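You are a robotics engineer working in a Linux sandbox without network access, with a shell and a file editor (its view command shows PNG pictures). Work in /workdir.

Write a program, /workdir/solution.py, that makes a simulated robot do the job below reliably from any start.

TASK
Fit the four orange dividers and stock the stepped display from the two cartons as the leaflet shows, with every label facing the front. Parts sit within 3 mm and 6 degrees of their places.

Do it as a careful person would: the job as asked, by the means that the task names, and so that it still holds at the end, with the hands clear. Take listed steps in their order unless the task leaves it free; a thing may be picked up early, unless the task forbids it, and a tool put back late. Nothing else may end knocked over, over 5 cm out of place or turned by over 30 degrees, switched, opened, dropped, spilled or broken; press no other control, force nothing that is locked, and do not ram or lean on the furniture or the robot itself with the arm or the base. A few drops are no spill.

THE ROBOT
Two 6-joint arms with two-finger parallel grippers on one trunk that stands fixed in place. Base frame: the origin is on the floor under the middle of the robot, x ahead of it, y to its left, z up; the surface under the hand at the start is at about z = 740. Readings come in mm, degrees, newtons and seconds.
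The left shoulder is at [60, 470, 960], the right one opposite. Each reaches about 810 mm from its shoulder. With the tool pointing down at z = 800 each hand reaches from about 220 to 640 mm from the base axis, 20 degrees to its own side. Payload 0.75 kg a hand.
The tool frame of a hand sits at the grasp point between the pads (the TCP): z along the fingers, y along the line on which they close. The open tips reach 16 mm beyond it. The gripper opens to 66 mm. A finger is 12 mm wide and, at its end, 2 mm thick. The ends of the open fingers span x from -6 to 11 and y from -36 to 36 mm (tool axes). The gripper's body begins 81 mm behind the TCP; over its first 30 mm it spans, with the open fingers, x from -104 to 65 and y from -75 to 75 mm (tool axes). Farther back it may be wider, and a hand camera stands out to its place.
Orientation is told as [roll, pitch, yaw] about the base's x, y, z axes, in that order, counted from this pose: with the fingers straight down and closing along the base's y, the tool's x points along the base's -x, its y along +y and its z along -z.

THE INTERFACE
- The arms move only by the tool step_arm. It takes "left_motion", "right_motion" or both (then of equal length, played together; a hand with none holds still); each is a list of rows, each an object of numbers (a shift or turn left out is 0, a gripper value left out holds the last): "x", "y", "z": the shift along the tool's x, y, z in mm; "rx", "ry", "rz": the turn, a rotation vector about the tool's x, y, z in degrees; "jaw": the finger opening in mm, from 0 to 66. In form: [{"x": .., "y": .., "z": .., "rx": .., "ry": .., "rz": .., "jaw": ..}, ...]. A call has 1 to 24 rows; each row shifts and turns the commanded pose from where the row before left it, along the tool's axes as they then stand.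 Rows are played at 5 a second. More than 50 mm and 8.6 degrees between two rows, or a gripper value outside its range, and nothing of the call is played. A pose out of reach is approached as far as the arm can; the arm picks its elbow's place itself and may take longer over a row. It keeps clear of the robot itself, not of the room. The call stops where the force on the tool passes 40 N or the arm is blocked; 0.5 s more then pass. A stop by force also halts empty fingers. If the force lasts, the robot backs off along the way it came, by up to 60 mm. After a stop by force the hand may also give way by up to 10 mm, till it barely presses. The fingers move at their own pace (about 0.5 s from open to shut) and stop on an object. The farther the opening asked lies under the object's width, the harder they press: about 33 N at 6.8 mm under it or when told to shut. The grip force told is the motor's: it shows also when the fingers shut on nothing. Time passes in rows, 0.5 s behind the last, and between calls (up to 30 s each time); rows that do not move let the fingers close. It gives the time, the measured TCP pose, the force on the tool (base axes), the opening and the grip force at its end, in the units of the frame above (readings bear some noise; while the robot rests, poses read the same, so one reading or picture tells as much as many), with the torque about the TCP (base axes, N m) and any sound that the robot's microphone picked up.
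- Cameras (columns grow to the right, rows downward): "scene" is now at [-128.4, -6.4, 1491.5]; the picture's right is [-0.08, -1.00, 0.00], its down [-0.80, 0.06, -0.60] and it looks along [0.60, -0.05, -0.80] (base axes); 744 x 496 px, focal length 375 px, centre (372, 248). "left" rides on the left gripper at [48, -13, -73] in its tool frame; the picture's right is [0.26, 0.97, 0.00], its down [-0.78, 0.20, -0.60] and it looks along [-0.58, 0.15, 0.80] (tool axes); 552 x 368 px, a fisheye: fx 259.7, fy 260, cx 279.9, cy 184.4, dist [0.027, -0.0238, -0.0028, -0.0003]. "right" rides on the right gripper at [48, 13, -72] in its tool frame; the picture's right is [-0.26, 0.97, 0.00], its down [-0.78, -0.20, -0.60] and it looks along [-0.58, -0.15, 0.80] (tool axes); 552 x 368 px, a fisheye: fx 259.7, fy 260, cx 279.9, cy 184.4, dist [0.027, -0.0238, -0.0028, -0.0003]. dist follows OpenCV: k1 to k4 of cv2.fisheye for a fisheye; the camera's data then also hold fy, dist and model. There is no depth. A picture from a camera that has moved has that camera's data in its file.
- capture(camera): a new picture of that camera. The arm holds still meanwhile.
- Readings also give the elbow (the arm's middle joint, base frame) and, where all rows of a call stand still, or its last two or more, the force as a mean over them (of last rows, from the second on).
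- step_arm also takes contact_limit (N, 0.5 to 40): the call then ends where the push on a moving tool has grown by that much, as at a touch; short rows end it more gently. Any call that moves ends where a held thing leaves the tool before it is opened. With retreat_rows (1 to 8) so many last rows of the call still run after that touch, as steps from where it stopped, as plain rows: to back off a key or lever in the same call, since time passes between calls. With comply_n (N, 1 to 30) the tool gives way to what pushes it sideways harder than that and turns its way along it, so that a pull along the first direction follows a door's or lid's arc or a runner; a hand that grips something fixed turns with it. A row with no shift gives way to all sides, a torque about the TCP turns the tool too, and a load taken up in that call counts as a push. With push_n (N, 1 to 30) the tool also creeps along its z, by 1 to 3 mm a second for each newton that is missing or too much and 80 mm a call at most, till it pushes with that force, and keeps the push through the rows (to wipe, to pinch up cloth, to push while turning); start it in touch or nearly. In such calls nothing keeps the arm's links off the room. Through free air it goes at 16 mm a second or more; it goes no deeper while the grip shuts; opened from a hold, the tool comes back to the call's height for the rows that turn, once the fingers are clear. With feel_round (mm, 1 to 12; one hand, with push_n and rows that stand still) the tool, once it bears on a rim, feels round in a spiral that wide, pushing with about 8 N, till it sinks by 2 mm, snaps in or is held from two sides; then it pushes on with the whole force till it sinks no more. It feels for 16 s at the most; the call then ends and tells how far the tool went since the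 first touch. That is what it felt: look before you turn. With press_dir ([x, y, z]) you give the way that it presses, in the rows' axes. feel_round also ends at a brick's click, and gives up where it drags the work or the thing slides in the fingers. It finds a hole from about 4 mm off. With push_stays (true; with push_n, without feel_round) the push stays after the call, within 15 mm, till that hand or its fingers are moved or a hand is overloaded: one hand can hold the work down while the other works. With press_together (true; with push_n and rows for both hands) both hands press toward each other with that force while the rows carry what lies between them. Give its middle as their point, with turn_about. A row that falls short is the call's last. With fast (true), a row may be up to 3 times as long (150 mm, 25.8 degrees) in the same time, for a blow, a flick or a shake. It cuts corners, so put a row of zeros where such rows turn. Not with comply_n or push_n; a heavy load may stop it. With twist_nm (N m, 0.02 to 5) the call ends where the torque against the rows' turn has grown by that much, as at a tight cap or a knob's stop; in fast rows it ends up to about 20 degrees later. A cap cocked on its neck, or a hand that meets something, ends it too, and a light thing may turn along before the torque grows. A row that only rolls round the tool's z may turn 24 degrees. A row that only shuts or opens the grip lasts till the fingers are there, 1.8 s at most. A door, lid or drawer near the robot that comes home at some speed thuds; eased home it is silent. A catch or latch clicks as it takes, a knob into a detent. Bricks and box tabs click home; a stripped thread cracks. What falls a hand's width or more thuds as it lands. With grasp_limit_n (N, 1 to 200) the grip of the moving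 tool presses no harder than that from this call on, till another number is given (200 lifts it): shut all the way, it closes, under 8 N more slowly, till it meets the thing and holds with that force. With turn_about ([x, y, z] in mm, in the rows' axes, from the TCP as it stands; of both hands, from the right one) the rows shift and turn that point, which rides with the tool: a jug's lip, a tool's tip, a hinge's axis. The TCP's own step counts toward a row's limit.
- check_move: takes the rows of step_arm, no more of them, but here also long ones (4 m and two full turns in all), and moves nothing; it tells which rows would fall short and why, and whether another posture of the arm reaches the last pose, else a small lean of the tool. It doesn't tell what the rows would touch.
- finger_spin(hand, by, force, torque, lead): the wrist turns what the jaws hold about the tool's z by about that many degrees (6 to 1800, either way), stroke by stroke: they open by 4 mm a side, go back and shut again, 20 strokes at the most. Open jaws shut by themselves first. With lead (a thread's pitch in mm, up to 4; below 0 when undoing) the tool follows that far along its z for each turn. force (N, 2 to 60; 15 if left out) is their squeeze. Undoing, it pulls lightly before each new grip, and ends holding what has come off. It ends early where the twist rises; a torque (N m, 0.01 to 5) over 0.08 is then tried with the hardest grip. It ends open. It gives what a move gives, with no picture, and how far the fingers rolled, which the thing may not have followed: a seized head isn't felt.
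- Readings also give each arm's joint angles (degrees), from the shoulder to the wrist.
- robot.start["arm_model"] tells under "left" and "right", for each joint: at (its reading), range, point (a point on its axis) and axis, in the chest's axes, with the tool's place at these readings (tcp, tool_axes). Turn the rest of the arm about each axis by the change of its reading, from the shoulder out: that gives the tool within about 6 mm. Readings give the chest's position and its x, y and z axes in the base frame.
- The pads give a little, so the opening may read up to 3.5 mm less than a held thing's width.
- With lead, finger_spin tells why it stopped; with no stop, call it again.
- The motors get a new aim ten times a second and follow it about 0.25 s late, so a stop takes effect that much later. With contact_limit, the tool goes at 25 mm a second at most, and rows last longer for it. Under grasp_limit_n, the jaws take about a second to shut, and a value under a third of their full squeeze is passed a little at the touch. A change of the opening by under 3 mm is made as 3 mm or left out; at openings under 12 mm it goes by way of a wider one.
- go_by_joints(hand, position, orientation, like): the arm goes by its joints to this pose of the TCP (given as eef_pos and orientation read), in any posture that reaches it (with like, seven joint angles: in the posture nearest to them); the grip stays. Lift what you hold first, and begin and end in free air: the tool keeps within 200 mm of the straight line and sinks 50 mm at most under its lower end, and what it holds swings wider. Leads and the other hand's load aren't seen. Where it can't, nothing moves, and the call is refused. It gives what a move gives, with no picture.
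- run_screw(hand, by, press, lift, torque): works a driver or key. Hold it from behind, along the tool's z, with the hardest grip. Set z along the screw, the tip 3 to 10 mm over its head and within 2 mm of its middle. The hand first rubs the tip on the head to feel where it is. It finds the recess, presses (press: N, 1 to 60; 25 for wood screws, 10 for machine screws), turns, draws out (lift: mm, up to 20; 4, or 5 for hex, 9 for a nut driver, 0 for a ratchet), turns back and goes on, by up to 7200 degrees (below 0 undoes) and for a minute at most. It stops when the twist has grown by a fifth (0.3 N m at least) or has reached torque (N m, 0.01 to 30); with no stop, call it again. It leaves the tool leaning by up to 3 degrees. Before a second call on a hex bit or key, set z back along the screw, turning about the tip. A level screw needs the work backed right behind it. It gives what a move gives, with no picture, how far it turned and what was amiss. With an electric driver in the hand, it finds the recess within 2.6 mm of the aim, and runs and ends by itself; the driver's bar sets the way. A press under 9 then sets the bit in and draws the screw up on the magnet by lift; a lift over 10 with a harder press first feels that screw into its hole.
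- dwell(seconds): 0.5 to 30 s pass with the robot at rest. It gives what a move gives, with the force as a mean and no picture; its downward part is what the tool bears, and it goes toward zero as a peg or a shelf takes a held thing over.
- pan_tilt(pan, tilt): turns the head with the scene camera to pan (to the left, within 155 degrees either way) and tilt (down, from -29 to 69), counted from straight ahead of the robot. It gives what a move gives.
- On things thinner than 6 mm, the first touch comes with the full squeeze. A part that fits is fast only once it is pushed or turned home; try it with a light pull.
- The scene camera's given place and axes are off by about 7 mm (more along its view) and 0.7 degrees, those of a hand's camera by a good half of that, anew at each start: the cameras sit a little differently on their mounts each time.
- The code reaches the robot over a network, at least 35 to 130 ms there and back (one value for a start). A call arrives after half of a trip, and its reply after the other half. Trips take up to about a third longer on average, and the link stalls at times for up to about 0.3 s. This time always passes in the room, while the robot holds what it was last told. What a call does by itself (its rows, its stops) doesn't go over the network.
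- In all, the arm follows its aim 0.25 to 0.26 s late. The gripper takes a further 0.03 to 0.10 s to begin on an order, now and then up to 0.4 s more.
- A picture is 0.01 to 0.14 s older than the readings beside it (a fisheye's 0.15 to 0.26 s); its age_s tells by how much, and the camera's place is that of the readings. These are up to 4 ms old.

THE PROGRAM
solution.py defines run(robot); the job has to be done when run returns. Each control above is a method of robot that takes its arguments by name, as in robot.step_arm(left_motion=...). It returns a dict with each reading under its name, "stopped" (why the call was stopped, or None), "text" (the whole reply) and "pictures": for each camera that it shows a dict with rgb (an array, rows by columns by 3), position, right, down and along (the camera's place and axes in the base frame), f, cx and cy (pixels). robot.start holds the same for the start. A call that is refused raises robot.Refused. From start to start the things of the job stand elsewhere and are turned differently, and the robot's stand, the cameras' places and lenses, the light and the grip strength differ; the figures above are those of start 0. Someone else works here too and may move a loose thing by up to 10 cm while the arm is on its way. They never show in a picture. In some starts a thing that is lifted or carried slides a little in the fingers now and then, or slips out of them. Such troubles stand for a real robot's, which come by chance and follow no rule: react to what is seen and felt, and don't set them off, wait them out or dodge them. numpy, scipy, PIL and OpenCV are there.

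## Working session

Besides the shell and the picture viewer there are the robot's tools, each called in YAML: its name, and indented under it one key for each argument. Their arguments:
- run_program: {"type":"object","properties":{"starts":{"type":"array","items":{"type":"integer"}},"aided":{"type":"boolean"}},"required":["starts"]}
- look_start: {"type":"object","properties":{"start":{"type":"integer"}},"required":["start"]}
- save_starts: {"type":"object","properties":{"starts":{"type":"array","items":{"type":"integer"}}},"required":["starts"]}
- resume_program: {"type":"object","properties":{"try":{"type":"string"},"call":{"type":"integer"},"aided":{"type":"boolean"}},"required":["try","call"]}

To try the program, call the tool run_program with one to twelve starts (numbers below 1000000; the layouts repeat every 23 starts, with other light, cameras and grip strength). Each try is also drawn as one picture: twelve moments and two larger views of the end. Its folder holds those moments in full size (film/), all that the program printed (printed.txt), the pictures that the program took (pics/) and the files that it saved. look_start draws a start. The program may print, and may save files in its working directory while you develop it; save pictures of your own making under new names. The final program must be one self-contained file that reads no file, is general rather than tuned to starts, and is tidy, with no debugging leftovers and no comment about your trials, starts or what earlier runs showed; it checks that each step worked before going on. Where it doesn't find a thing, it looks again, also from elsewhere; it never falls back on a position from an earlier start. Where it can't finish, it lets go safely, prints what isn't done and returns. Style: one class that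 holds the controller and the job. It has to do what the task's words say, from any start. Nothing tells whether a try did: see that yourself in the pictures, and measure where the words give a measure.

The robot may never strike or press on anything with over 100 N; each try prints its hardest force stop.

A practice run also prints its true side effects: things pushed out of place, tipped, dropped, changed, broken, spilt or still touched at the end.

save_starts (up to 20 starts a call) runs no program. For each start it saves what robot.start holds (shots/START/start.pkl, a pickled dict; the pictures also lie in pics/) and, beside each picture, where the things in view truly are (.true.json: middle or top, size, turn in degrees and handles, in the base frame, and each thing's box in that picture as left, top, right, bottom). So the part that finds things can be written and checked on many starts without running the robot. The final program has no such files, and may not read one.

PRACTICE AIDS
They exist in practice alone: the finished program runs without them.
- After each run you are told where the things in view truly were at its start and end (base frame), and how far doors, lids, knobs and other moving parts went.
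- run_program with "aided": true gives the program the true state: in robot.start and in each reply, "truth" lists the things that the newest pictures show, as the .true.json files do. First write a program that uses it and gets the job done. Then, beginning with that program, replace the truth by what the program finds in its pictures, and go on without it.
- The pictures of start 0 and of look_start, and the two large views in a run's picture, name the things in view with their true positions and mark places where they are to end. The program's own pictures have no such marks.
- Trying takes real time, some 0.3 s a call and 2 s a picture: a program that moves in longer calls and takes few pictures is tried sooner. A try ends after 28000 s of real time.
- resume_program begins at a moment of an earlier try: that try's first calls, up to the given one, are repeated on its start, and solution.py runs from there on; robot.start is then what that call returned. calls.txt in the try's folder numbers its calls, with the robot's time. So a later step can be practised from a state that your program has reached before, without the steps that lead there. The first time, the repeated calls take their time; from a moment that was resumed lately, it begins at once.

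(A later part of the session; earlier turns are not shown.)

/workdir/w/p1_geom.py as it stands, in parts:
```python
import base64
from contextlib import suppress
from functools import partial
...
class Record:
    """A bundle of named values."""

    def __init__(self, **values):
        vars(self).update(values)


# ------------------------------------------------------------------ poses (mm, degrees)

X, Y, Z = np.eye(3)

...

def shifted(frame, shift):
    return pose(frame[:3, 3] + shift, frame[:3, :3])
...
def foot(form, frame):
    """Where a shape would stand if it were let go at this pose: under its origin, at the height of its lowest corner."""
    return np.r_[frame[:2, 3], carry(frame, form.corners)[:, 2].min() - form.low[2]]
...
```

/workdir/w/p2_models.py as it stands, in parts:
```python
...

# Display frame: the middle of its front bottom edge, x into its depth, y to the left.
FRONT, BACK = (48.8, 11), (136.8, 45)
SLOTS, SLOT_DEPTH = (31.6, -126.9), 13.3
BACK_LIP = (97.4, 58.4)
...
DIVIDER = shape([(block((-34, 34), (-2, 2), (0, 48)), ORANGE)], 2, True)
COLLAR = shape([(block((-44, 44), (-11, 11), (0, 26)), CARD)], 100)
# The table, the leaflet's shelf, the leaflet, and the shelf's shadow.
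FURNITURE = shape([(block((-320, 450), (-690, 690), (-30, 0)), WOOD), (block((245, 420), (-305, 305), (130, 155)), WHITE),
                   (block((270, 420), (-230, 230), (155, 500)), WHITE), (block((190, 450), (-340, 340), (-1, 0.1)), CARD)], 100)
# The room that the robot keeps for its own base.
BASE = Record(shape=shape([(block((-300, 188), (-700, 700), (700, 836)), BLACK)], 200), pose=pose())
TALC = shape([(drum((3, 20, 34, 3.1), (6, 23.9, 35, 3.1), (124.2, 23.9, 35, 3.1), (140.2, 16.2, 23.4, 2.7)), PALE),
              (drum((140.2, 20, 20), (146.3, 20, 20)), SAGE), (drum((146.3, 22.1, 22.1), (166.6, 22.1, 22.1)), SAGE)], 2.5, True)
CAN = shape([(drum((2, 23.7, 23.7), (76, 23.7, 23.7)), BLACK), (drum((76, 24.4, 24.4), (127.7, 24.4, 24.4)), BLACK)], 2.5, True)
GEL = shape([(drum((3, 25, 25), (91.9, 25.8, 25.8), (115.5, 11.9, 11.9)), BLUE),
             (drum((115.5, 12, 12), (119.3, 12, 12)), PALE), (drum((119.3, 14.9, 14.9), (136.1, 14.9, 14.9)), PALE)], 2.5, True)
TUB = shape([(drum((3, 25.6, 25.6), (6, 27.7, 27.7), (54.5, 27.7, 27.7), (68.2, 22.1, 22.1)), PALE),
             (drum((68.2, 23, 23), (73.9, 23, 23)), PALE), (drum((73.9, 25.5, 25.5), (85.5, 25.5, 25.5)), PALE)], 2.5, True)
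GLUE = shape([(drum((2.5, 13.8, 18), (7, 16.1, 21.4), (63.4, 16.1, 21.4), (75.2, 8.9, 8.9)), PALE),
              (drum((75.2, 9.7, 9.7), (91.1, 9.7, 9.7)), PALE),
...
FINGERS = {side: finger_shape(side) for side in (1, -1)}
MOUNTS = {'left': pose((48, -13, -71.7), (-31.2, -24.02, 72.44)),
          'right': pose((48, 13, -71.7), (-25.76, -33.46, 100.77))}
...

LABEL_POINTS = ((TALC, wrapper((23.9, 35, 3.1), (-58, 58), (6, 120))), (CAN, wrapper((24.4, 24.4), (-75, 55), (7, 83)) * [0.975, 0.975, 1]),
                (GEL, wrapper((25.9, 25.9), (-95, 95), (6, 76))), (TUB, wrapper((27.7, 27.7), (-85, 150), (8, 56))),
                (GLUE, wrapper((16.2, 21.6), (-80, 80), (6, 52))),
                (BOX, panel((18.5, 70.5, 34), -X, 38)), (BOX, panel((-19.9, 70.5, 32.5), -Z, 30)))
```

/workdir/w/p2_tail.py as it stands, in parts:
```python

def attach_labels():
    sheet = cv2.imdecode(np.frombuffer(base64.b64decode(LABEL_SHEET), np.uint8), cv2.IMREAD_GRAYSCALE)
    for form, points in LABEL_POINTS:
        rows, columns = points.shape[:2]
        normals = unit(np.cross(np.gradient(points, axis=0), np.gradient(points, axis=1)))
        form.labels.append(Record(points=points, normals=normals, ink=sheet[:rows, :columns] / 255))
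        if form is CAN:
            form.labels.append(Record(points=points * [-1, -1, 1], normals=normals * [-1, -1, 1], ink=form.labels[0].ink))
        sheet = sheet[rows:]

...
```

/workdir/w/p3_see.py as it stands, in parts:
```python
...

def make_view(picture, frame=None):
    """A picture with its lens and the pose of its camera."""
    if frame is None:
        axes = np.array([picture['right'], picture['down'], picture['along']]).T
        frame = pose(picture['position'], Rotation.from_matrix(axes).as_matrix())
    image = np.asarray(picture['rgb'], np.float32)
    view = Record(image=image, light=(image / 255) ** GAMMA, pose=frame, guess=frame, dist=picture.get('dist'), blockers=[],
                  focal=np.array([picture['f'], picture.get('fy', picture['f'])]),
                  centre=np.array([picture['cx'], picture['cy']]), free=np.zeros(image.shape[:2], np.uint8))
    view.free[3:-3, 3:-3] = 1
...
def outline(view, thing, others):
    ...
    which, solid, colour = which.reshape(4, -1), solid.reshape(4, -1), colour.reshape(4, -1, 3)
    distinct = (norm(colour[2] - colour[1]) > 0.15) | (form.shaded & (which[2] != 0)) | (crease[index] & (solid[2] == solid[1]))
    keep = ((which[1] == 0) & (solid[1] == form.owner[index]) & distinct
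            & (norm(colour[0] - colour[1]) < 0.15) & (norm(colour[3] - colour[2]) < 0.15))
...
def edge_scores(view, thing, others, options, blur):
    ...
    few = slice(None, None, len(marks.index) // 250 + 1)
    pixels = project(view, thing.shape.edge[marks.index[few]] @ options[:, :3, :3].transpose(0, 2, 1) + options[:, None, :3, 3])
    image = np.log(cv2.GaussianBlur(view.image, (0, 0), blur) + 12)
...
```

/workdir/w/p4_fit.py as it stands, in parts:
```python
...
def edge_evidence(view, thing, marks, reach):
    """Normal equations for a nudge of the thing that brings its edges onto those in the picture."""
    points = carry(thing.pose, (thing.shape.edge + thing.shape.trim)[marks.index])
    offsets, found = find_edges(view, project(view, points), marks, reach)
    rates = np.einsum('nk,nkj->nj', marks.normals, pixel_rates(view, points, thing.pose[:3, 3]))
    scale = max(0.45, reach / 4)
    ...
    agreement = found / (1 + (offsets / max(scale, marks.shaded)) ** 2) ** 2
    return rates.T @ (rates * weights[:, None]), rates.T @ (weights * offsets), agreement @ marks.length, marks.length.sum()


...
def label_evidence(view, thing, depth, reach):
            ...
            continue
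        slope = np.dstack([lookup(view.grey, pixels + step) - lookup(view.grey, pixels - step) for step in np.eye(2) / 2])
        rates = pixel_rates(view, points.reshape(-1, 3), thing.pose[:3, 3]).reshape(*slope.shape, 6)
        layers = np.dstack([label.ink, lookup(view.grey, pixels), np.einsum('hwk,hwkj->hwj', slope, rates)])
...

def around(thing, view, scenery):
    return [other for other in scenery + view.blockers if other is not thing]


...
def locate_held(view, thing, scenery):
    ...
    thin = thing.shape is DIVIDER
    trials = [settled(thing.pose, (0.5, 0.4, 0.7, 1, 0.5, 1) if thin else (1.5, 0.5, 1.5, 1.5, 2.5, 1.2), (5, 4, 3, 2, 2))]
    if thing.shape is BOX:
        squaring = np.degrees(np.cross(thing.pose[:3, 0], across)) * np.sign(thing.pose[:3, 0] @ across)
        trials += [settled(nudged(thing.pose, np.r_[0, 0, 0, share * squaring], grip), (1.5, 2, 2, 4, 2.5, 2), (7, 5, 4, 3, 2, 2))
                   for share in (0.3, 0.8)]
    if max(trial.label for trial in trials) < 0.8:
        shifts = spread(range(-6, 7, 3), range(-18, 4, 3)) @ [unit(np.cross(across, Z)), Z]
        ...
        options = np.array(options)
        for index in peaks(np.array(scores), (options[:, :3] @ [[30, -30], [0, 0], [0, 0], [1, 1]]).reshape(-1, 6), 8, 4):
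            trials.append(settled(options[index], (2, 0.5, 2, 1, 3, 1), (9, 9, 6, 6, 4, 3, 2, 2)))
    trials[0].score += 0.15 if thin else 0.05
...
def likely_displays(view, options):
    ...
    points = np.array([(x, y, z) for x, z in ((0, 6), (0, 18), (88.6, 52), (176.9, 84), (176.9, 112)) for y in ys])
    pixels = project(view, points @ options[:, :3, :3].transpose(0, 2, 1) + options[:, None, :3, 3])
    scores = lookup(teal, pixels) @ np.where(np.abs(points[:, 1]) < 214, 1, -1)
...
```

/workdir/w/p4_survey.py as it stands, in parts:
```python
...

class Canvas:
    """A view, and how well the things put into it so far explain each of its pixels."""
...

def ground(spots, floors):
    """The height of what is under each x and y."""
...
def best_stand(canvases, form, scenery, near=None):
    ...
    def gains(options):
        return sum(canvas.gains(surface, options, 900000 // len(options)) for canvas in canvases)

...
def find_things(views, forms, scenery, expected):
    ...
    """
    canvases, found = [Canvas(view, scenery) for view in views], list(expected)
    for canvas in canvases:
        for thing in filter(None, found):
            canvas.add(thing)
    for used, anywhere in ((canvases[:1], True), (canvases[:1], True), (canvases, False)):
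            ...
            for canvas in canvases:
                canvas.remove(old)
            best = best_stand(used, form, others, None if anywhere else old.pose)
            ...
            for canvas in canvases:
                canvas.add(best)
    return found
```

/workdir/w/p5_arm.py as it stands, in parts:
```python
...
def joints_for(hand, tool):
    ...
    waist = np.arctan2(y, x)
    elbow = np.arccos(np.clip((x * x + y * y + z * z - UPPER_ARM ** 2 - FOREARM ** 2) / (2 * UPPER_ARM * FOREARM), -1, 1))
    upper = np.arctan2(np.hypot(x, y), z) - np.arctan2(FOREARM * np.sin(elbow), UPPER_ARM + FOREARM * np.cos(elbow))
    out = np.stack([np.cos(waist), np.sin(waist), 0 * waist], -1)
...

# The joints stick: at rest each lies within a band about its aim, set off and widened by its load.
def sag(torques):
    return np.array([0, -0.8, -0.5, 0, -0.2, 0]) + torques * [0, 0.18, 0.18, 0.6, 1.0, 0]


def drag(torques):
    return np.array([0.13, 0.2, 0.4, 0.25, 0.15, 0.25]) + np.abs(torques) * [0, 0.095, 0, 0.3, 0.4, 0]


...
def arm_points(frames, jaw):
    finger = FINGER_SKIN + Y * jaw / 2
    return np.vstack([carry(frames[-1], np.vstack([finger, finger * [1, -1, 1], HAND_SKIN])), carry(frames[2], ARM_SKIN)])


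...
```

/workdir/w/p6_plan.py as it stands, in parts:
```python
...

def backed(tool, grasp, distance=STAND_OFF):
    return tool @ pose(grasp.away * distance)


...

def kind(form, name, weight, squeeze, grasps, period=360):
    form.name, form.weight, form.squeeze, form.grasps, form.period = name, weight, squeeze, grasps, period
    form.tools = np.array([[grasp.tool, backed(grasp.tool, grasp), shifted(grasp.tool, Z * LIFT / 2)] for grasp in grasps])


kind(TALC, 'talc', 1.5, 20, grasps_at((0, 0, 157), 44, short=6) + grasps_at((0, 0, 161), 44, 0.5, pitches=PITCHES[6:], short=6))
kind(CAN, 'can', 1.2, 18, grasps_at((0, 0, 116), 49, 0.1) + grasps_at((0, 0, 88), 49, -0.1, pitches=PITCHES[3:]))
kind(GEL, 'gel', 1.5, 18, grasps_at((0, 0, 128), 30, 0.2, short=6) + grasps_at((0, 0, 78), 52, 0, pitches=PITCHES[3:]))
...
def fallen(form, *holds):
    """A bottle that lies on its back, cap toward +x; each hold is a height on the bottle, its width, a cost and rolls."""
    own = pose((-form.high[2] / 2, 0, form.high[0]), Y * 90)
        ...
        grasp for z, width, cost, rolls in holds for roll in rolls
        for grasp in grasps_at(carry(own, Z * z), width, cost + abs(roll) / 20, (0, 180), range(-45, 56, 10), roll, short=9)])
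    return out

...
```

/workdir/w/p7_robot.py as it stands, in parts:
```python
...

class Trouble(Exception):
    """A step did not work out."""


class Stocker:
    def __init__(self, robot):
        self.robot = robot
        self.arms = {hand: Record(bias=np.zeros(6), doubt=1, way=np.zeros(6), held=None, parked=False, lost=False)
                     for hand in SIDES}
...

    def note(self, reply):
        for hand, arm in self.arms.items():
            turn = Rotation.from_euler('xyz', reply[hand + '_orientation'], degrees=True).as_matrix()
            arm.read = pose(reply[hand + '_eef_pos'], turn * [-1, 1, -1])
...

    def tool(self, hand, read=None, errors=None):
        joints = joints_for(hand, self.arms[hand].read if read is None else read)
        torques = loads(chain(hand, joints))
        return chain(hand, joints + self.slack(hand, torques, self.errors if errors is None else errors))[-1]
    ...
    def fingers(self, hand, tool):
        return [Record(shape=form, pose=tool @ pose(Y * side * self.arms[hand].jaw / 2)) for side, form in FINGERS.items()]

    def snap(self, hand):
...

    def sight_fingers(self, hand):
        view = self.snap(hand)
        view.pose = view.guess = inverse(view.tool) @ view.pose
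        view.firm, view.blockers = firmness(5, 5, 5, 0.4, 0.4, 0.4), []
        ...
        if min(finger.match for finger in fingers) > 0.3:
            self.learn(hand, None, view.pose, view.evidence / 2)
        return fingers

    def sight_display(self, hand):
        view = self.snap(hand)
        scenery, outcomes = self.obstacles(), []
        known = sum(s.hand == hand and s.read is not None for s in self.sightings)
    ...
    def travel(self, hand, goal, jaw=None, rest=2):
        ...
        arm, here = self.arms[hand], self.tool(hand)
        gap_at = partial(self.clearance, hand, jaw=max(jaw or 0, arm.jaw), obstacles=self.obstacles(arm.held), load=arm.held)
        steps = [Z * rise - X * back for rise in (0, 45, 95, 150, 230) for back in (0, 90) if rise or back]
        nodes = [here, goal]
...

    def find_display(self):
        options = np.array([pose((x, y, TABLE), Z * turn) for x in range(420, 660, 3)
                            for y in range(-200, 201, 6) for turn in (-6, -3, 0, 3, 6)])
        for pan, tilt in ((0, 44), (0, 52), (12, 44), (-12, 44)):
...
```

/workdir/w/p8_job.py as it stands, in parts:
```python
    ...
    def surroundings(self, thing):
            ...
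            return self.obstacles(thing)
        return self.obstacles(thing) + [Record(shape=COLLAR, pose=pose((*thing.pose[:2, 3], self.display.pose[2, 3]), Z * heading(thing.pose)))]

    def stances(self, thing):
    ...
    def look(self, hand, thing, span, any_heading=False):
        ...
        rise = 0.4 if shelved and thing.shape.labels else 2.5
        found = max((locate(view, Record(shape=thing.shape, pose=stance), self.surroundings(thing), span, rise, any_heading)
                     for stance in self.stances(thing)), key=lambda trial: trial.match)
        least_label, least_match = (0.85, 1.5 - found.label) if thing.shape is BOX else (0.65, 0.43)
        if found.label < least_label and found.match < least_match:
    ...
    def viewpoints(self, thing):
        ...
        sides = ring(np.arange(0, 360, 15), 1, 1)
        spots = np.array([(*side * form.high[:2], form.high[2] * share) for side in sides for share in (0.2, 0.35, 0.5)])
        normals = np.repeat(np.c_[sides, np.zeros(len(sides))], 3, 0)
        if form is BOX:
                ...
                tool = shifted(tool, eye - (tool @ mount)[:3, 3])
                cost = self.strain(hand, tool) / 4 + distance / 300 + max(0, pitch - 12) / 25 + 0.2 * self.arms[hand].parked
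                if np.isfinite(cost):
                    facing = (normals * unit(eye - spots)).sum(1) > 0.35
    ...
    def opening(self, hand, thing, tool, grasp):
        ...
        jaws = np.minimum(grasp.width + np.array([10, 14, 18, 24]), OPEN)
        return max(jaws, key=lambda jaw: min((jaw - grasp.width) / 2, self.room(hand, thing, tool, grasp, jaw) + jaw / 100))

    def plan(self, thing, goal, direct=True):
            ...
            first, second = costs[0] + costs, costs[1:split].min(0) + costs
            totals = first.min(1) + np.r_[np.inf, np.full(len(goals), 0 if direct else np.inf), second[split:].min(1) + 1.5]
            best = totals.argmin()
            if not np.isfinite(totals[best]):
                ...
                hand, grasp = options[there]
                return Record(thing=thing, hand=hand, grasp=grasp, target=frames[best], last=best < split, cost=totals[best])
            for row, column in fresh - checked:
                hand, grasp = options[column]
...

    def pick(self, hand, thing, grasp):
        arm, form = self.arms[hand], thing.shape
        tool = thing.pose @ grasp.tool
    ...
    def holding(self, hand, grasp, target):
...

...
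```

```bash
cd /workdir/w; cat > ed.py <<'E'
from sub import *
f='p1_geom.py'
sub(f,'import base64\n','''"""Fits four dividers into a stepped display and stocks it from two cartons, as its leaflet shows.

The head's camera finds the display. Each hand's camera then sights it from several sides, which calibrates that arm.
Things are found by their colours and located by fitting their outlines and labels to the pictures. Each is carried
to its place, by way of the table if it has to be turned or handed over, and watched in the fingers as it is lowered.
It is then looked at, and taken up again until it stands exactly. After any trouble the table is surveyed anew.

Lengths are in millimetres and angles in degrees. A pose is a 4x4 matrix. A thing is a record of a shape and a pose;
its origin is the middle of its base, and its label faces along its -x.
"""
import base64
''')
sub(f,'# ------------------------------------------------------------------ poses (mm, degrees)','# ------------------------------------------------------------------ poses')
sub(f,'''    """A bundle of named values."""

    def __init__(self, **values):
        vars(self).update(values)
''','''    """A bundle of named values."""

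    def __init__(self, **values):
        vars(self).update(values)


class Trouble(Exception):
    """A step did not work out."""
''')
sub(f,'"""Where a shape would stand if it were let go at this pose: under its origin, at the height of its lowest corner."""','"""Where a shape would stand if let go at this pose: under its origin, at the height of its lowest corner."""')
f='p2_models.py'
cut(f,'FURNITURE = ','# The room that','''FURNITURE = shape([(block((-320, 450), (-690, 690), (-30, 0)), WOOD),
                   (block((245, 420), (-305, 305), (130, 155)), WHITE),
                   (block((270, 420), (-230, 230), (155, 500)), WHITE),
                   (block((190, 450), (-340, 340), (-1, 0.1)), CARD)], 100)
''')
sub(f,"COLLAR = shape(","# The part of the rest that is round the foot of a divider.\nCOLLAR = shape(")
sub(f,"SAGE), (drum((146.3, 22.1","SAGE),\n              (drum((146.3, 22.1")
sub(f,"BLACK), (drum((76, 24.4","BLACK),\n             (drum((76, 24.4")
sub(f,"PALE), (drum((119.3, 14.9","PALE),\n             (drum((119.3, 14.9")
sub(f,"PALE), (drum((73.9, 25.5","PALE),\n             (drum((73.9, 25.5")
cut(f,"LABEL_POINTS = ",None,'''LABEL_POINTS = ((TALC, wrapper((23.9, 35, 3.1), (-58, 58), (6, 120))),
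                (CAN, wrapper((24.4, 24.4), (-75, 55), (7, 83)) * [0.975, 0.975, 1]),
                (GEL, wrapper((25.9, 25.9), (-95, 95), (6, 76))),
                (TUB, wrapper((27.7, 27.7), (-85, 150), (8, 56))),
                (GLUE, wrapper((16.2, 21.6), (-80, 80), (6, 52))),
                (BOX, panel((18.5, 70.5, 34), -X, 38)),
                (BOX, panel((-19.9, 70.5, 32.5), -Z, 30)))
''')
sub(f,"# Display frame: the middle of its front bottom edge, x into its depth, y to the left.\n","# Display frame: the middle of its front bottom edge, x into its depth, y to the left.\n# Each tier is given by the x of its middle and the z of its floor.\n")
sub(f,"MOUNTS = {","# Where the cameras ride in the tool frames, near enough to choose viewpoints.\nMOUNTS = {")
f='p2_tail.py'
sub(f,'''def attach_labels():
''','''def attach_labels():
    """Gives each of the goods its labels; the can bears the same one on its back."""
''')
sub(f,'''        form.labels.append(Record(points=points, normals=normals, ink=sheet[:rows, :columns] / 255))
        if form is CAN:
            form.labels.append(Record(points=points * [-1, -1, 1], normals=normals * [-1, -1, 1], ink=form.labels[0].ink))
''','''        for mirror in (1, (-1, -1, 1)) if form is CAN else (1,):
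            form.labels.append(Record(points=points * mirror, normals=normals * mirror,
                                      ink=sheet[:rows, :columns] / 255))
''')
f='p3_see.py'
sub(f,'''dist=picture.get('dist'), blockers=[],
                  focal=np.array([picture['f'], picture.get('fy', picture['f'])]),
''','''blockers=[],
                  dist=picture.get('dist'), focal=np.array([picture['f'], picture.get('fy', picture['f'])]),
''')
sub(f,'''def make_view(picture, frame=None):
    """A picture with its lens and the pose of its camera."""
    if frame is None:
        axes = np.array([picture['right'], picture['down'], picture['along']]).T
        frame = pose(picture['position'], Rotation.from_matrix(axes).as_matrix())
''','''def make_view(picture):
    """A picture with its lens and the pose of its camera."""
    axes = np.array([picture['right'], picture['down'], picture['along']]).T
    frame = pose(picture['position'], Rotation.from_matrix(axes).as_matrix())
''')
sub(f,"    distinct = (norm(colour[2] - colour[1]) > 0.15) | (form.shaded & (which[2] != 0)) | (crease[index] & (solid[2] == solid[1]))\n",
"    distinct = ((norm(colour[2] - colour[1]) > 0.15) | (form.shaded & (which[2] != 0))\n                | (crease[index] & (solid[2] == solid[1])))\n")
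sub(f,"project(view, thing.shape.edge[marks.index[few]] @ options[:, :3, :3].transpose(0, 2, 1) + options[:, None, :3, 3])","project(view, carry_each(options, thing.shape.edge[marks.index[few]]))")
sub('p1_geom.py','def shifted(','''def carry_each(frames, points):
    return points @ frames[:, :3, :3].transpose(0, 2, 1) + frames[:, None, :3, 3]


def shifted(''')
f='p4_fit.py'
sub(f,"points @ options[:, :3, :3].transpose(0, 2, 1) + options[:, None, :3, 3]","carry_each(options, points)")
sub(f,'''    """Normal equations for a nudge of the thing that brings its edges onto those in the picture."""''','''    """Normal equations for a nudge of the thing that brings its edges onto those in the picture.

    With them come the length of the edges that agree already, and that of all.
    """''')
sub(f,"    return rates.T @ (rates * weights[:, None]), rates.T @ (weights * offsets), agreement @ marks.length, marks.length.sum()\n",
"    matrix, vector = rates.T @ (rates * weights[:, None]), rates.T @ (weights * offsets)\n    return matrix, vector, agreement @ marks.length, marks.length.sum()\n")
sub(f,"- lookup(view.grey, pixels - step) for step in np.eye(2) / 2])","- lookup(view.grey, pixels - step)\n                           for step in np.eye(2) / 2])")
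sub(f,'''    trials = [settled(thing.pose, (0.5, 0.4, 0.7, 1, 0.5, 1) if thin else (1.5, 0.5, 1.5, 1.5, 2.5, 1.2), (5, 4, 3, 2, 2))]
''','''    play = (0.5, 0.4, 0.7, 1, 0.5, 1) if thin else (1.5, 0.5, 1.5, 1.5, 2.5, 1.2)
    trials = [settled(thing.pose, play, (5, 4, 3, 2, 2))]
''')
sub(f,'''        trials += [settled(nudged(thing.pose, np.r_[0, 0, 0, share * squaring], grip), (1.5, 2, 2, 4, 2.5, 2), (7, 5, 4, 3, 2, 2))
                   for share in (0.3, 0.8)]
''','''        for share in (0.3, 0.8):
            squared = nudged(thing.pose, np.r_[0, 0, 0, share * squaring], grip)
            trials.append(settled(squared, (1.5, 2, 2, 4, 2.5, 2), (7, 5, 4, 3, 2, 2)))
''')
sub(f,'''        for index in peaks(np.array(scores), (options[:, :3] @ [[30, -30], [0, 0], [0, 0], [1, 1]]).reshape(-1, 6), 8, 4):
''','''        ends = carry_each(options, np.array([30 * X, -30 * X])).reshape(-1, 6)
        for index in peaks(np.array(scores), ends, 8, 4):
''')
sub(f,"def around(thing, view, scenery):\n",'def around(thing, view, scenery):\n    """All that may hide the thing in the view."""\n')
f='p4_survey.py'
cut(f,'class Canvas:','def ground(','''def make_canvas(view, scenery):
    """A view, and how well the things painted into it so far explain each of its pixels."""
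    rays = rays_of(view, spread(*map(np.arange, view.free.shape))[:, ::-1]).astype(np.float32)
    canvas = Record(view=view, eye=view.pose[:3, 3], rays=rays, layers={})
    depth, _, _, colour = cast(canvas.eye, rays, scenery + view.blockers)
    red, green, blue = np.log(cv2.GaussianBlur(view.image, (0, 0), 0.6) + 10).reshape(-1, 3).T
    looks, on_table = np.c_[red - green, blue - green, green], (colour == WOOD).all(1)
    looks -= np.median(looks[on_table & (view.free.ravel() > 0)], 0)
    canvas.agreement = np.array([np.float16(1 / (1 + (norm((looks - tint[:3]) / tint[3:]) ** 2 / 6) ** 2))
                                 for tint in TINTS.values()])
    canvas.ground = np.float32([np.where(view.free.ravel(), depth, 0), explained(canvas, colour, np.arange(len(rays)))])
    repaint(canvas)
    return canvas


def explained(canvas, colours, pixels):
    out = np.full(len(pixels), 0.8)
    for colour, agreement in zip(TINTS, canvas.agreement):
        alike = (colours == colour).all(1)
        out[alike] = agreement[pixels[alike]]
    return out


def repaint(canvas, add=None, remove=None):
    """Paints a canvas anew, with one thing more or one less."""
    canvas.layers.pop(remove, None)
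    if add:
        middle = carry(add.pose, add.shape.middle) - canvas.eye
        pixels = np.flatnonzero(canvas.rays @ middle > np.sqrt(max(middle @ middle - add.shape.radius ** 2, 0)))
        depth, _, _, colour = cast(canvas.eye, canvas.rays[pixels], [add])
        canvas.layers[add] = pixels, depth, explained(canvas, colour, pixels)
    canvas.depth, canvas.current = canvas.ground.copy()
    for pixels, depth, quality in canvas.layers.values():
        front = depth < canvas.depth[pixels]
        canvas.depth[pixels[front]], canvas.current[pixels[front]] = depth[front], quality[front]


def canvas_gains(canvas, surface, options, count):
    """By how many square millimetres a thing at each of the poses would explain the picture better."""
    points, normals, tints = surface.points[:count], surface.normals[:count], surface.tints[:count]
    if len(options) * len(points) > 5 * BATCH:
        return np.concatenate([canvas_gains(canvas, surface, half, count) for half in np.array_split(options, 2)])
    eyes = np.einsum('mi,mij->mj', canvas.eye - options[:, :3, 3], options[:, :3, :3])
    distance = norm(eyes[:, None] - points)
    areas = np.maximum(eyes @ normals.T - (points * normals).sum(1), 0) / distance
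    pixels = project(canvas.view, carry_each(options, points))
    height, width = canvas.view.free.shape
    index = np.clip(pixels.round().astype(int), 0, (width - 1, height - 1)) @ (1, width)
    gain = (canvas.agreement[tints, index] - canvas.current[index]) * (distance < canvas.depth[index] + 3)
    return (gain * areas).sum(1) * len(surface.points) / len(points)


''')
sub(f,"canvas.gains(surface, options, 900000","canvas_gains(canvas, surface, options, 900000")
sub(f,"[Canvas(view","[make_canvas(view")
sub(f,"canvas.add(thing)","repaint(canvas, add=thing)")
sub(f,"canvas.remove(old)","repaint(canvas, remove=old)")
sub(f,"canvas.add(best)","repaint(canvas, add=best)")
f='p5_arm.py'
sub(f,"    elbow = np.arccos(np.clip((x * x + y * y + z * z - UPPER_ARM ** 2 - FOREARM ** 2) / (2 * UPPER_ARM * FOREARM), -1, 1))\n",
"    stretch = (x * x + y * y + z * z - UPPER_ARM ** 2 - FOREARM ** 2) / (2 * UPPER_ARM * FOREARM)\n    elbow = np.arccos(np.clip(stretch, -1, 1))\n")
sub(f,"    return np.vstack([carry(frames[-1], np.vstack([finger, finger * [1, -1, 1], HAND_SKIN])), carry(frames[2], ARM_SKIN)])\n",
"    hand = np.vstack([finger, finger * [1, -1, 1], HAND_SKIN])\n    return np.vstack([carry(frames[-1], hand), carry(frames[2], ARM_SKIN)])\n")
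sub(f,'''# The joints stick: at rest each lies within a band about its aim, set off and widened by its load.
def sag(torques):
''','''def sag(torques):
    """The joints stick: at rest each lies within a band about its aim. This is the middle of that band."""
''')
sub(f,"def drag(torques):\n",'def drag(torques):\n    """Half the width of the band within which each joint sticks."""\n')
f='p6_plan.py'
sub(f,"def kind(form, name, weight, squeeze, grasps, period=360):\n",'def kind(form, name, weight, squeeze, grasps, period=360):\n    """Tells how things of a shape are handled; weight and squeeze are in newtons."""\n')
sub(f,"shifted(grasp.tool, Z * LIFT / 2)] for grasp in grasps])","shifted(grasp.tool, Z * LIFT / 2)]\n                           for grasp in grasps])")
sub(f,"44, short=6) + grasps_at((0, 0, 161)","44, short=6)\n     + grasps_at((0, 0, 161)")
sub(f,'"""A bottle that lies on its back, cap toward +x; each hold is a height on the bottle, its width, a cost and rolls."""','"""A bottle that lies on its back, cap toward +x; each hold is a height on it, the width there, a cost and rolls."""')
sub(f,"(0, 180), range(-45, 56, 10), roll, short=9)])","(0, 180), range(-45, 56, 10), roll,\n                               short=9)])")
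sub(f,"def backed(tool, grasp, distance=STAND_OFF):\n",'def backed(tool, grasp, distance=STAND_OFF):\n    """The pose from which the hand comes to a grasp."""\n')
f='p7_robot.py'
sub(f,'''class Trouble(Exception):
    """A step did not work out."""


class Stocker:
''','''class Stocker:
    """Controls the robot and does the job."""

''')
sub(f,"        return [Record(shape=form, pose=tool @ pose(Y * side * self.arms[hand].jaw / 2)) for side, form in FINGERS.items()]\n",
"        half = self.arms[hand].jaw / 2\n        return [Record(shape=form, pose=tool @ pose(Y * side * half)) for side, form in FINGERS.items()]\n")
sub(f,"arm.jaw), obstacles=self.obstacles(arm.held), load=arm.held)","arm.jaw), obstacles=self.obstacles(arm.held),\n                         load=arm.held)")
sub(f,"    def note(self, reply):\n",'    def note(self, reply):\n        """Keeps the readings of a reply."""\n')
sub(f,"    def tool(self, hand, read=None, errors=None):\n",'    def tool(self, hand, read=None, errors=None):\n        """The true pose of the tool, by the calibration."""\n')
sub(f,"    def sight_fingers(self, hand):\n",'    def sight_fingers(self, hand):\n        """Learns the camera\'s seat on the hand from the fingers in its picture."""\n')
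sub(f,"view.evidence / 2)\n        return fingers\n","view.evidence / 2)\n")
sub(f,"    def sight_display(self, hand):\n",'    def sight_display(self, hand):\n        """Learns the camera\'s true pose from the display in its picture; tells whether that was made out."""\n')
sub(f,"    def find_display(self):\n",'    def find_display(self):\n        """Looks about with the head till the display is made out."""\n')
f='p8_job.py'
sub(f,"        return self.obstacles(thing) + [Record(shape=COLLAR, pose=pose((*thing.pose[:2, 3], self.display.pose[2, 3]), Z * heading(thing.pose)))]\n",
"        on_table = pose((*thing.pose[:2, 3], self.display.pose[2, 3]), Z * heading(thing.pose))\n        return self.obstacles(thing) + [Record(shape=COLLAR, pose=on_table)]\n")
sub(f,'''        found = max((locate(view, Record(shape=thing.shape, pose=stance), self.surroundings(thing), span, rise, any_heading)
                     for stance in self.stances(thing)), key=lambda trial: trial.match)
''','''        trials = [locate(view, Record(shape=thing.shape, pose=stance), self.surroundings(thing), span, rise, any_heading)
                  for stance in self.stances(thing)]
        found = max(trials, key=lambda trial: trial.match)
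''')
sub(f,"form.high[2] * share) for side in sides for share","form.high[2] * share)\n                          for side in sides for share")
sub(f,"                cost = self.strain(hand, tool) / 4 + distance / 300 + max(0, pitch - 12) / 25 + 0.2 * self.arms[hand].parked\n",
"                cost = (self.strain(hand, tool) / 4 + distance / 300 + max(0, pitch - 12) / 25\n                        + 0.2 * self.arms[hand].parked)\n")
sub(f,"(jaw - grasp.width) / 2, self.room(","(jaw - grasp.width) / 2,\n                                             self.room(")
sub(f,"            totals = first.min(1) + np.r_[np.inf, np.full(len(goals), 0 if direct else np.inf), second[split:].min(1) + 1.5]\n",
"            remainder = np.r_[np.inf, np.full(len(goals), 0 if direct else np.inf), second[split:].min(1) + 1.5]\n            totals = first.min(1) + remainder\n")
sub(f,"last=best < split, cost=totals[best])","last=best < split,\n                              cost=totals[best])")
sub(f,'"""The tool pose that sets the held thing upright on the target, or leaning where the hand has no room for that."""','"""The tool pose that sets the held thing on the target: upright, or leaning if the hand needs the room."""')
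sub(f,'"""Lifts the held thing as far as there is room, carries it to so high over a pose of the tool, and looks at it."""','"""Lifts the held thing as far as there is room, carries it to so high over a tool pose, and looks at it."""')
sub(f,'"""Draws a divider that has swung nose down over the lip of the back tier, which turns it back in the fingers."""','"""Draws a divider that has swung nose down over the back tier\'s lip, which turns it back in the fingers."""')
sub(f,"@ pose(-grasp.contact) for frame in frames])","@ pose(-grasp.contact)\n                              for frame in frames])")
sub(f,'"""Whether a thing is within so many millimetres and twice as many degrees of a place; a slot guides its divider."""','"""Whether a thing is within so many millimetres and twice as many degrees of a place, or a divider in its slot."""'.replace('millimetres','mm'))
sub(f,'''            return norm(off[:2]) < 3.5 and abs(off[2]) < 2.5 and abs(thing.pose[2, 0]) < 0.06 and abs(thing.pose[1, 0]) < 0.1
        return thing.shape is place.shape and norm(off[:2]) < tolerance and abs(off[2]) < 3 and abs(off[5]) < 2 * tolerance
''','''            straight = abs(thing.pose[2, 0]) < 0.06 and abs(thing.pose[1, 0]) < 0.1
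            return straight and norm(off[:2]) < 3.5 and abs(off[2]) < 2.5
        straight = thing.shape is place.shape and abs(off[5]) < 2 * tolerance
        return straight and norm(off[:2]) < tolerance and abs(off[2]) < 3
''')
sub(f,"thing.pose[:2, 3]) - other.shape.high[2])","thing.pose[:2, 3])\n                  - other.shape.high[2])")
sub(f,'''            close = thing.shape is not DIVIDER and norm(difference(thing.pose, goal)) < 10
            caught = thing.shape is DIVIDER and abs(thing.pose[2, 0]) > 0.06 and norm(difference(thing.pose, goal)[:3]) < 15
            leg = caught and misses < 3 and self.plan(thing, self.settled(thing)) or self.plan(thing, nudged(goal, correction))
''','''            off = difference(thing.pose, goal)
            close = thing.shape is not DIVIDER and norm(off) < 10
            caught = thing.shape is DIVIDER and abs(thing.pose[2, 0]) > 0.06 and norm(off[:3]) < 15
            leg = caught and misses < 3 and self.plan(thing, self.settled(thing))
            leg = leg or self.plan(thing, nudged(goal, correction))
''')
sub(f,"troubles=0) for form, *spot in step] for step in STEPS]","troubles=0) for form, *spot in step]\n                 for step in STEPS]")
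sub(f,"    def pick(self, hand, thing, grasp):\n",'    def pick(self, hand, thing, grasp):\n        """Looks at a thing once more from close by, grips it and checks the grip."""\n')
sub(f,"    def release(self, hand, grasp, target):\n",'    def release(self, hand, grasp, target):\n        """Opens the fingers and backs away; a bottle that was picked up lying stands from now on."""\n')
sub(f,"            except Trouble as trouble:\n                print(f'Looking again","            except (Trouble, ValueError) as trouble:\n                print(f'Looking again")
sub(f,"        except Trouble as trouble:\n            print(f'Giving up with nothing done: {trouble}.')","        except Exception as trouble:\n            print(f'Giving up: {trouble}.')")
sub(f,"    def run(self):\n",'    def run(self):\n        """Does the job; whatever happens, it ends by freeing the hands and telling what is not done."""\n')
sub(f,"        for place in self.open_places():\n            print(f'Not done: the {place.shape.name} at {place.pose[:2, 3]} in the display.')",
"        if not self.places:\n            print('Not done: the dividers and all of the goods.')\n        for place in self.open_places():\n            print(f'Not done: the {place.shape.name} at {place.pose[:2, 3]} in the display.')")
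E
python3 ed.py; grep -n '.\{121,\}' p[1-8]_*.py | cut -c1-190; grep -n "make_view(.*,.*)" p[1-8]_*.py dev.py rec.py sv2.py| cut -c1-150
cat > final.sh <<'E'
#!/bin/bash
cd /workdir/w; (cat p[1-8]_*.py | grep -v '# DEV$'; printf '\n\ndef run(robot):\n    Stocker(robot).run()\n') > ../solution.py; python3 -m py_compile ../solution.py && wc -l ../solution.py
E
chmod +x final.sh; ./final.sh; grep -n -B2 -A2 "trace\|DEV" ../solution.py | head; grep -n -B3 "^# -----" ../solution.py | grep -v '^[0-9]*-$' | cut -c1-120 | head -50
```

```text
p8_job.py:31:        trials = [locate(view, Record(shape=thing.shape, pose=stance), self.surroundings(thing), span, rise, any_heading)
p7_robot.py:98:        view, arm = make_view(self.call('capture', camera=hand)['pictures'][hand]), self.arms[hand]
p7_robot.py:275:        return make_view(self.call('capture', camera='scene')['pictures']['scene'])
sv2.py:15:                    v=make_view(p); v.pose=v.guess=s.display.pose@s.head; v.firm=firmness(4,4,4,.4,.4,.4); fit([v],[s.display],[],s.obstacle
2018 ../solution.py
31-    """A step did not work out."""
34:# ------------------------------------------------------------------ poses
--
97-    return vectors / (norm(vectors)[..., None] + 1e-12)
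100:# ------------------------------------------------------------------ shapes made of convex solids
--
201-    return gap
204:# ------------------------------------------------------------------ what the things look like
--
363-attach_labels()
364:# ------------------------------------------------------------------ pictures
--
519-    return fine[..., :-1] / fine[..., -1:] - broad[..., :-1] / broad[..., -1:]
522:# ------------------------------------------------------------------ fitting poses to pictures
--
773-    return options[peaks(scores, pixels.reshape(len(options), -1) / np.sqrt(len(points)), 8, 3)]
776:# ------------------------------------------------------------------ finding things by their colours
--
936-    return found
939:# ------------------------------------------------------------------ the arms
--
1052-    return way[::-1] if np.isfinite(total[1]) else None
1055:# ------------------------------------------------------------------ how things are held and where they go
--
1133-    [(form, 48.5, y, FRONT[1]) for form, y in ((TUB, -10), (TUB, -85.1), (GLUE, -171.1))])
1136:# ------------------------------------------------------------------ the robot and its job
```

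```bash
cd /workdir/w; export OMP_NUM_THREADS=1 OPENBLAS_NUM_THREADS=1; cat > ed.py <<'E'
from sub import *
sub('p8_job.py',"        trials = [locate(view, Record(shape=thing.shape, pose=stance), self.surroundings(thing), span, rise, any_heading)\n","        scenery = self.surroundings(thing)\n        trials = [locate(view, Record(shape=thing.shape, pose=stance), scenery, span, rise, any_heading)\n")
sub('p3_see.py','# ------------------------------------------------------------------ pictures','\n\n# ------------------------------------------------------------------ pictures')
E
python3 ed.py; ./mk.sh rec.py e9.py
(timeout 500 python3 mock.py "(1,16)" > o1.txt 2>&1 &) ; timeout 550 python3 sv2.py "(630,)" 028_start248; timeout 300 python3 ly.py 1 2>&1 | tail -8 | cut -c1-200; cat o1.txt
```

```text
2129 ../solution.py
028_start248 | 630 |  2 |  1 | tub_L 999 [540.  52. 759.] h-35 m0.43 | glu 369 [ 477. -299.  744.] h116 m0.38 |  0 | 26s
gel [ 618. -402.  744.] 22 gap 6 19 gel:r15> gel:r25 gel:r24 | open 5 calls 53 11s
tub [ 573. -309.  744.] -137 gap 2 21 tub:r5> tub:r35 tub:r24> tub:l24 | open 1 calls 67 11s
glue [ 498. -314.  744.] -133 gap 6 15 glu:r35 glu:r24 | open 0 calls 38 5s
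talc [700. 402. 744.] -71 gap 2 8 tal:l31 tal:l35 | open 6 calls 45 12s
can [ 584. -375.  744.] 95 gap 2 10 gel:r24> tub:r24> can:r44 can:r45 | open 7 calls 71 17s
gel [ 592. -383.  744.] -139 gap 1 0 gel:r5 gel:r53 | open 5 calls 45 12s
tub [ 493. -375.  744.] 0 gap 2 21 tub:r25 tub:l24 | open 1 calls 45 10s
glue [ 546. -284.  744.] -99 gap 6 16 glu:r15 glu:r24 | open 1 calls 40 12s
1 div:l60 div:r35 div:l35 div:r24 can:r45> can:r53 tal:l45 gel:r24> can:r45 tal:l35 gel:r35 too:l14 too:l14 tub:r35 tub:r24 glu:r24 | open 0 calls 320 53s
16 div:r60 div:l35 div:r35 div:l24 can:r24> can:l53 gel:r45 can:r24> can:l35 tal:l35 tal:l35 too:l14 too:l18 tub:r35 glu:r24 tub:r24> tub:l24 | open 0 calls 335 49s
```

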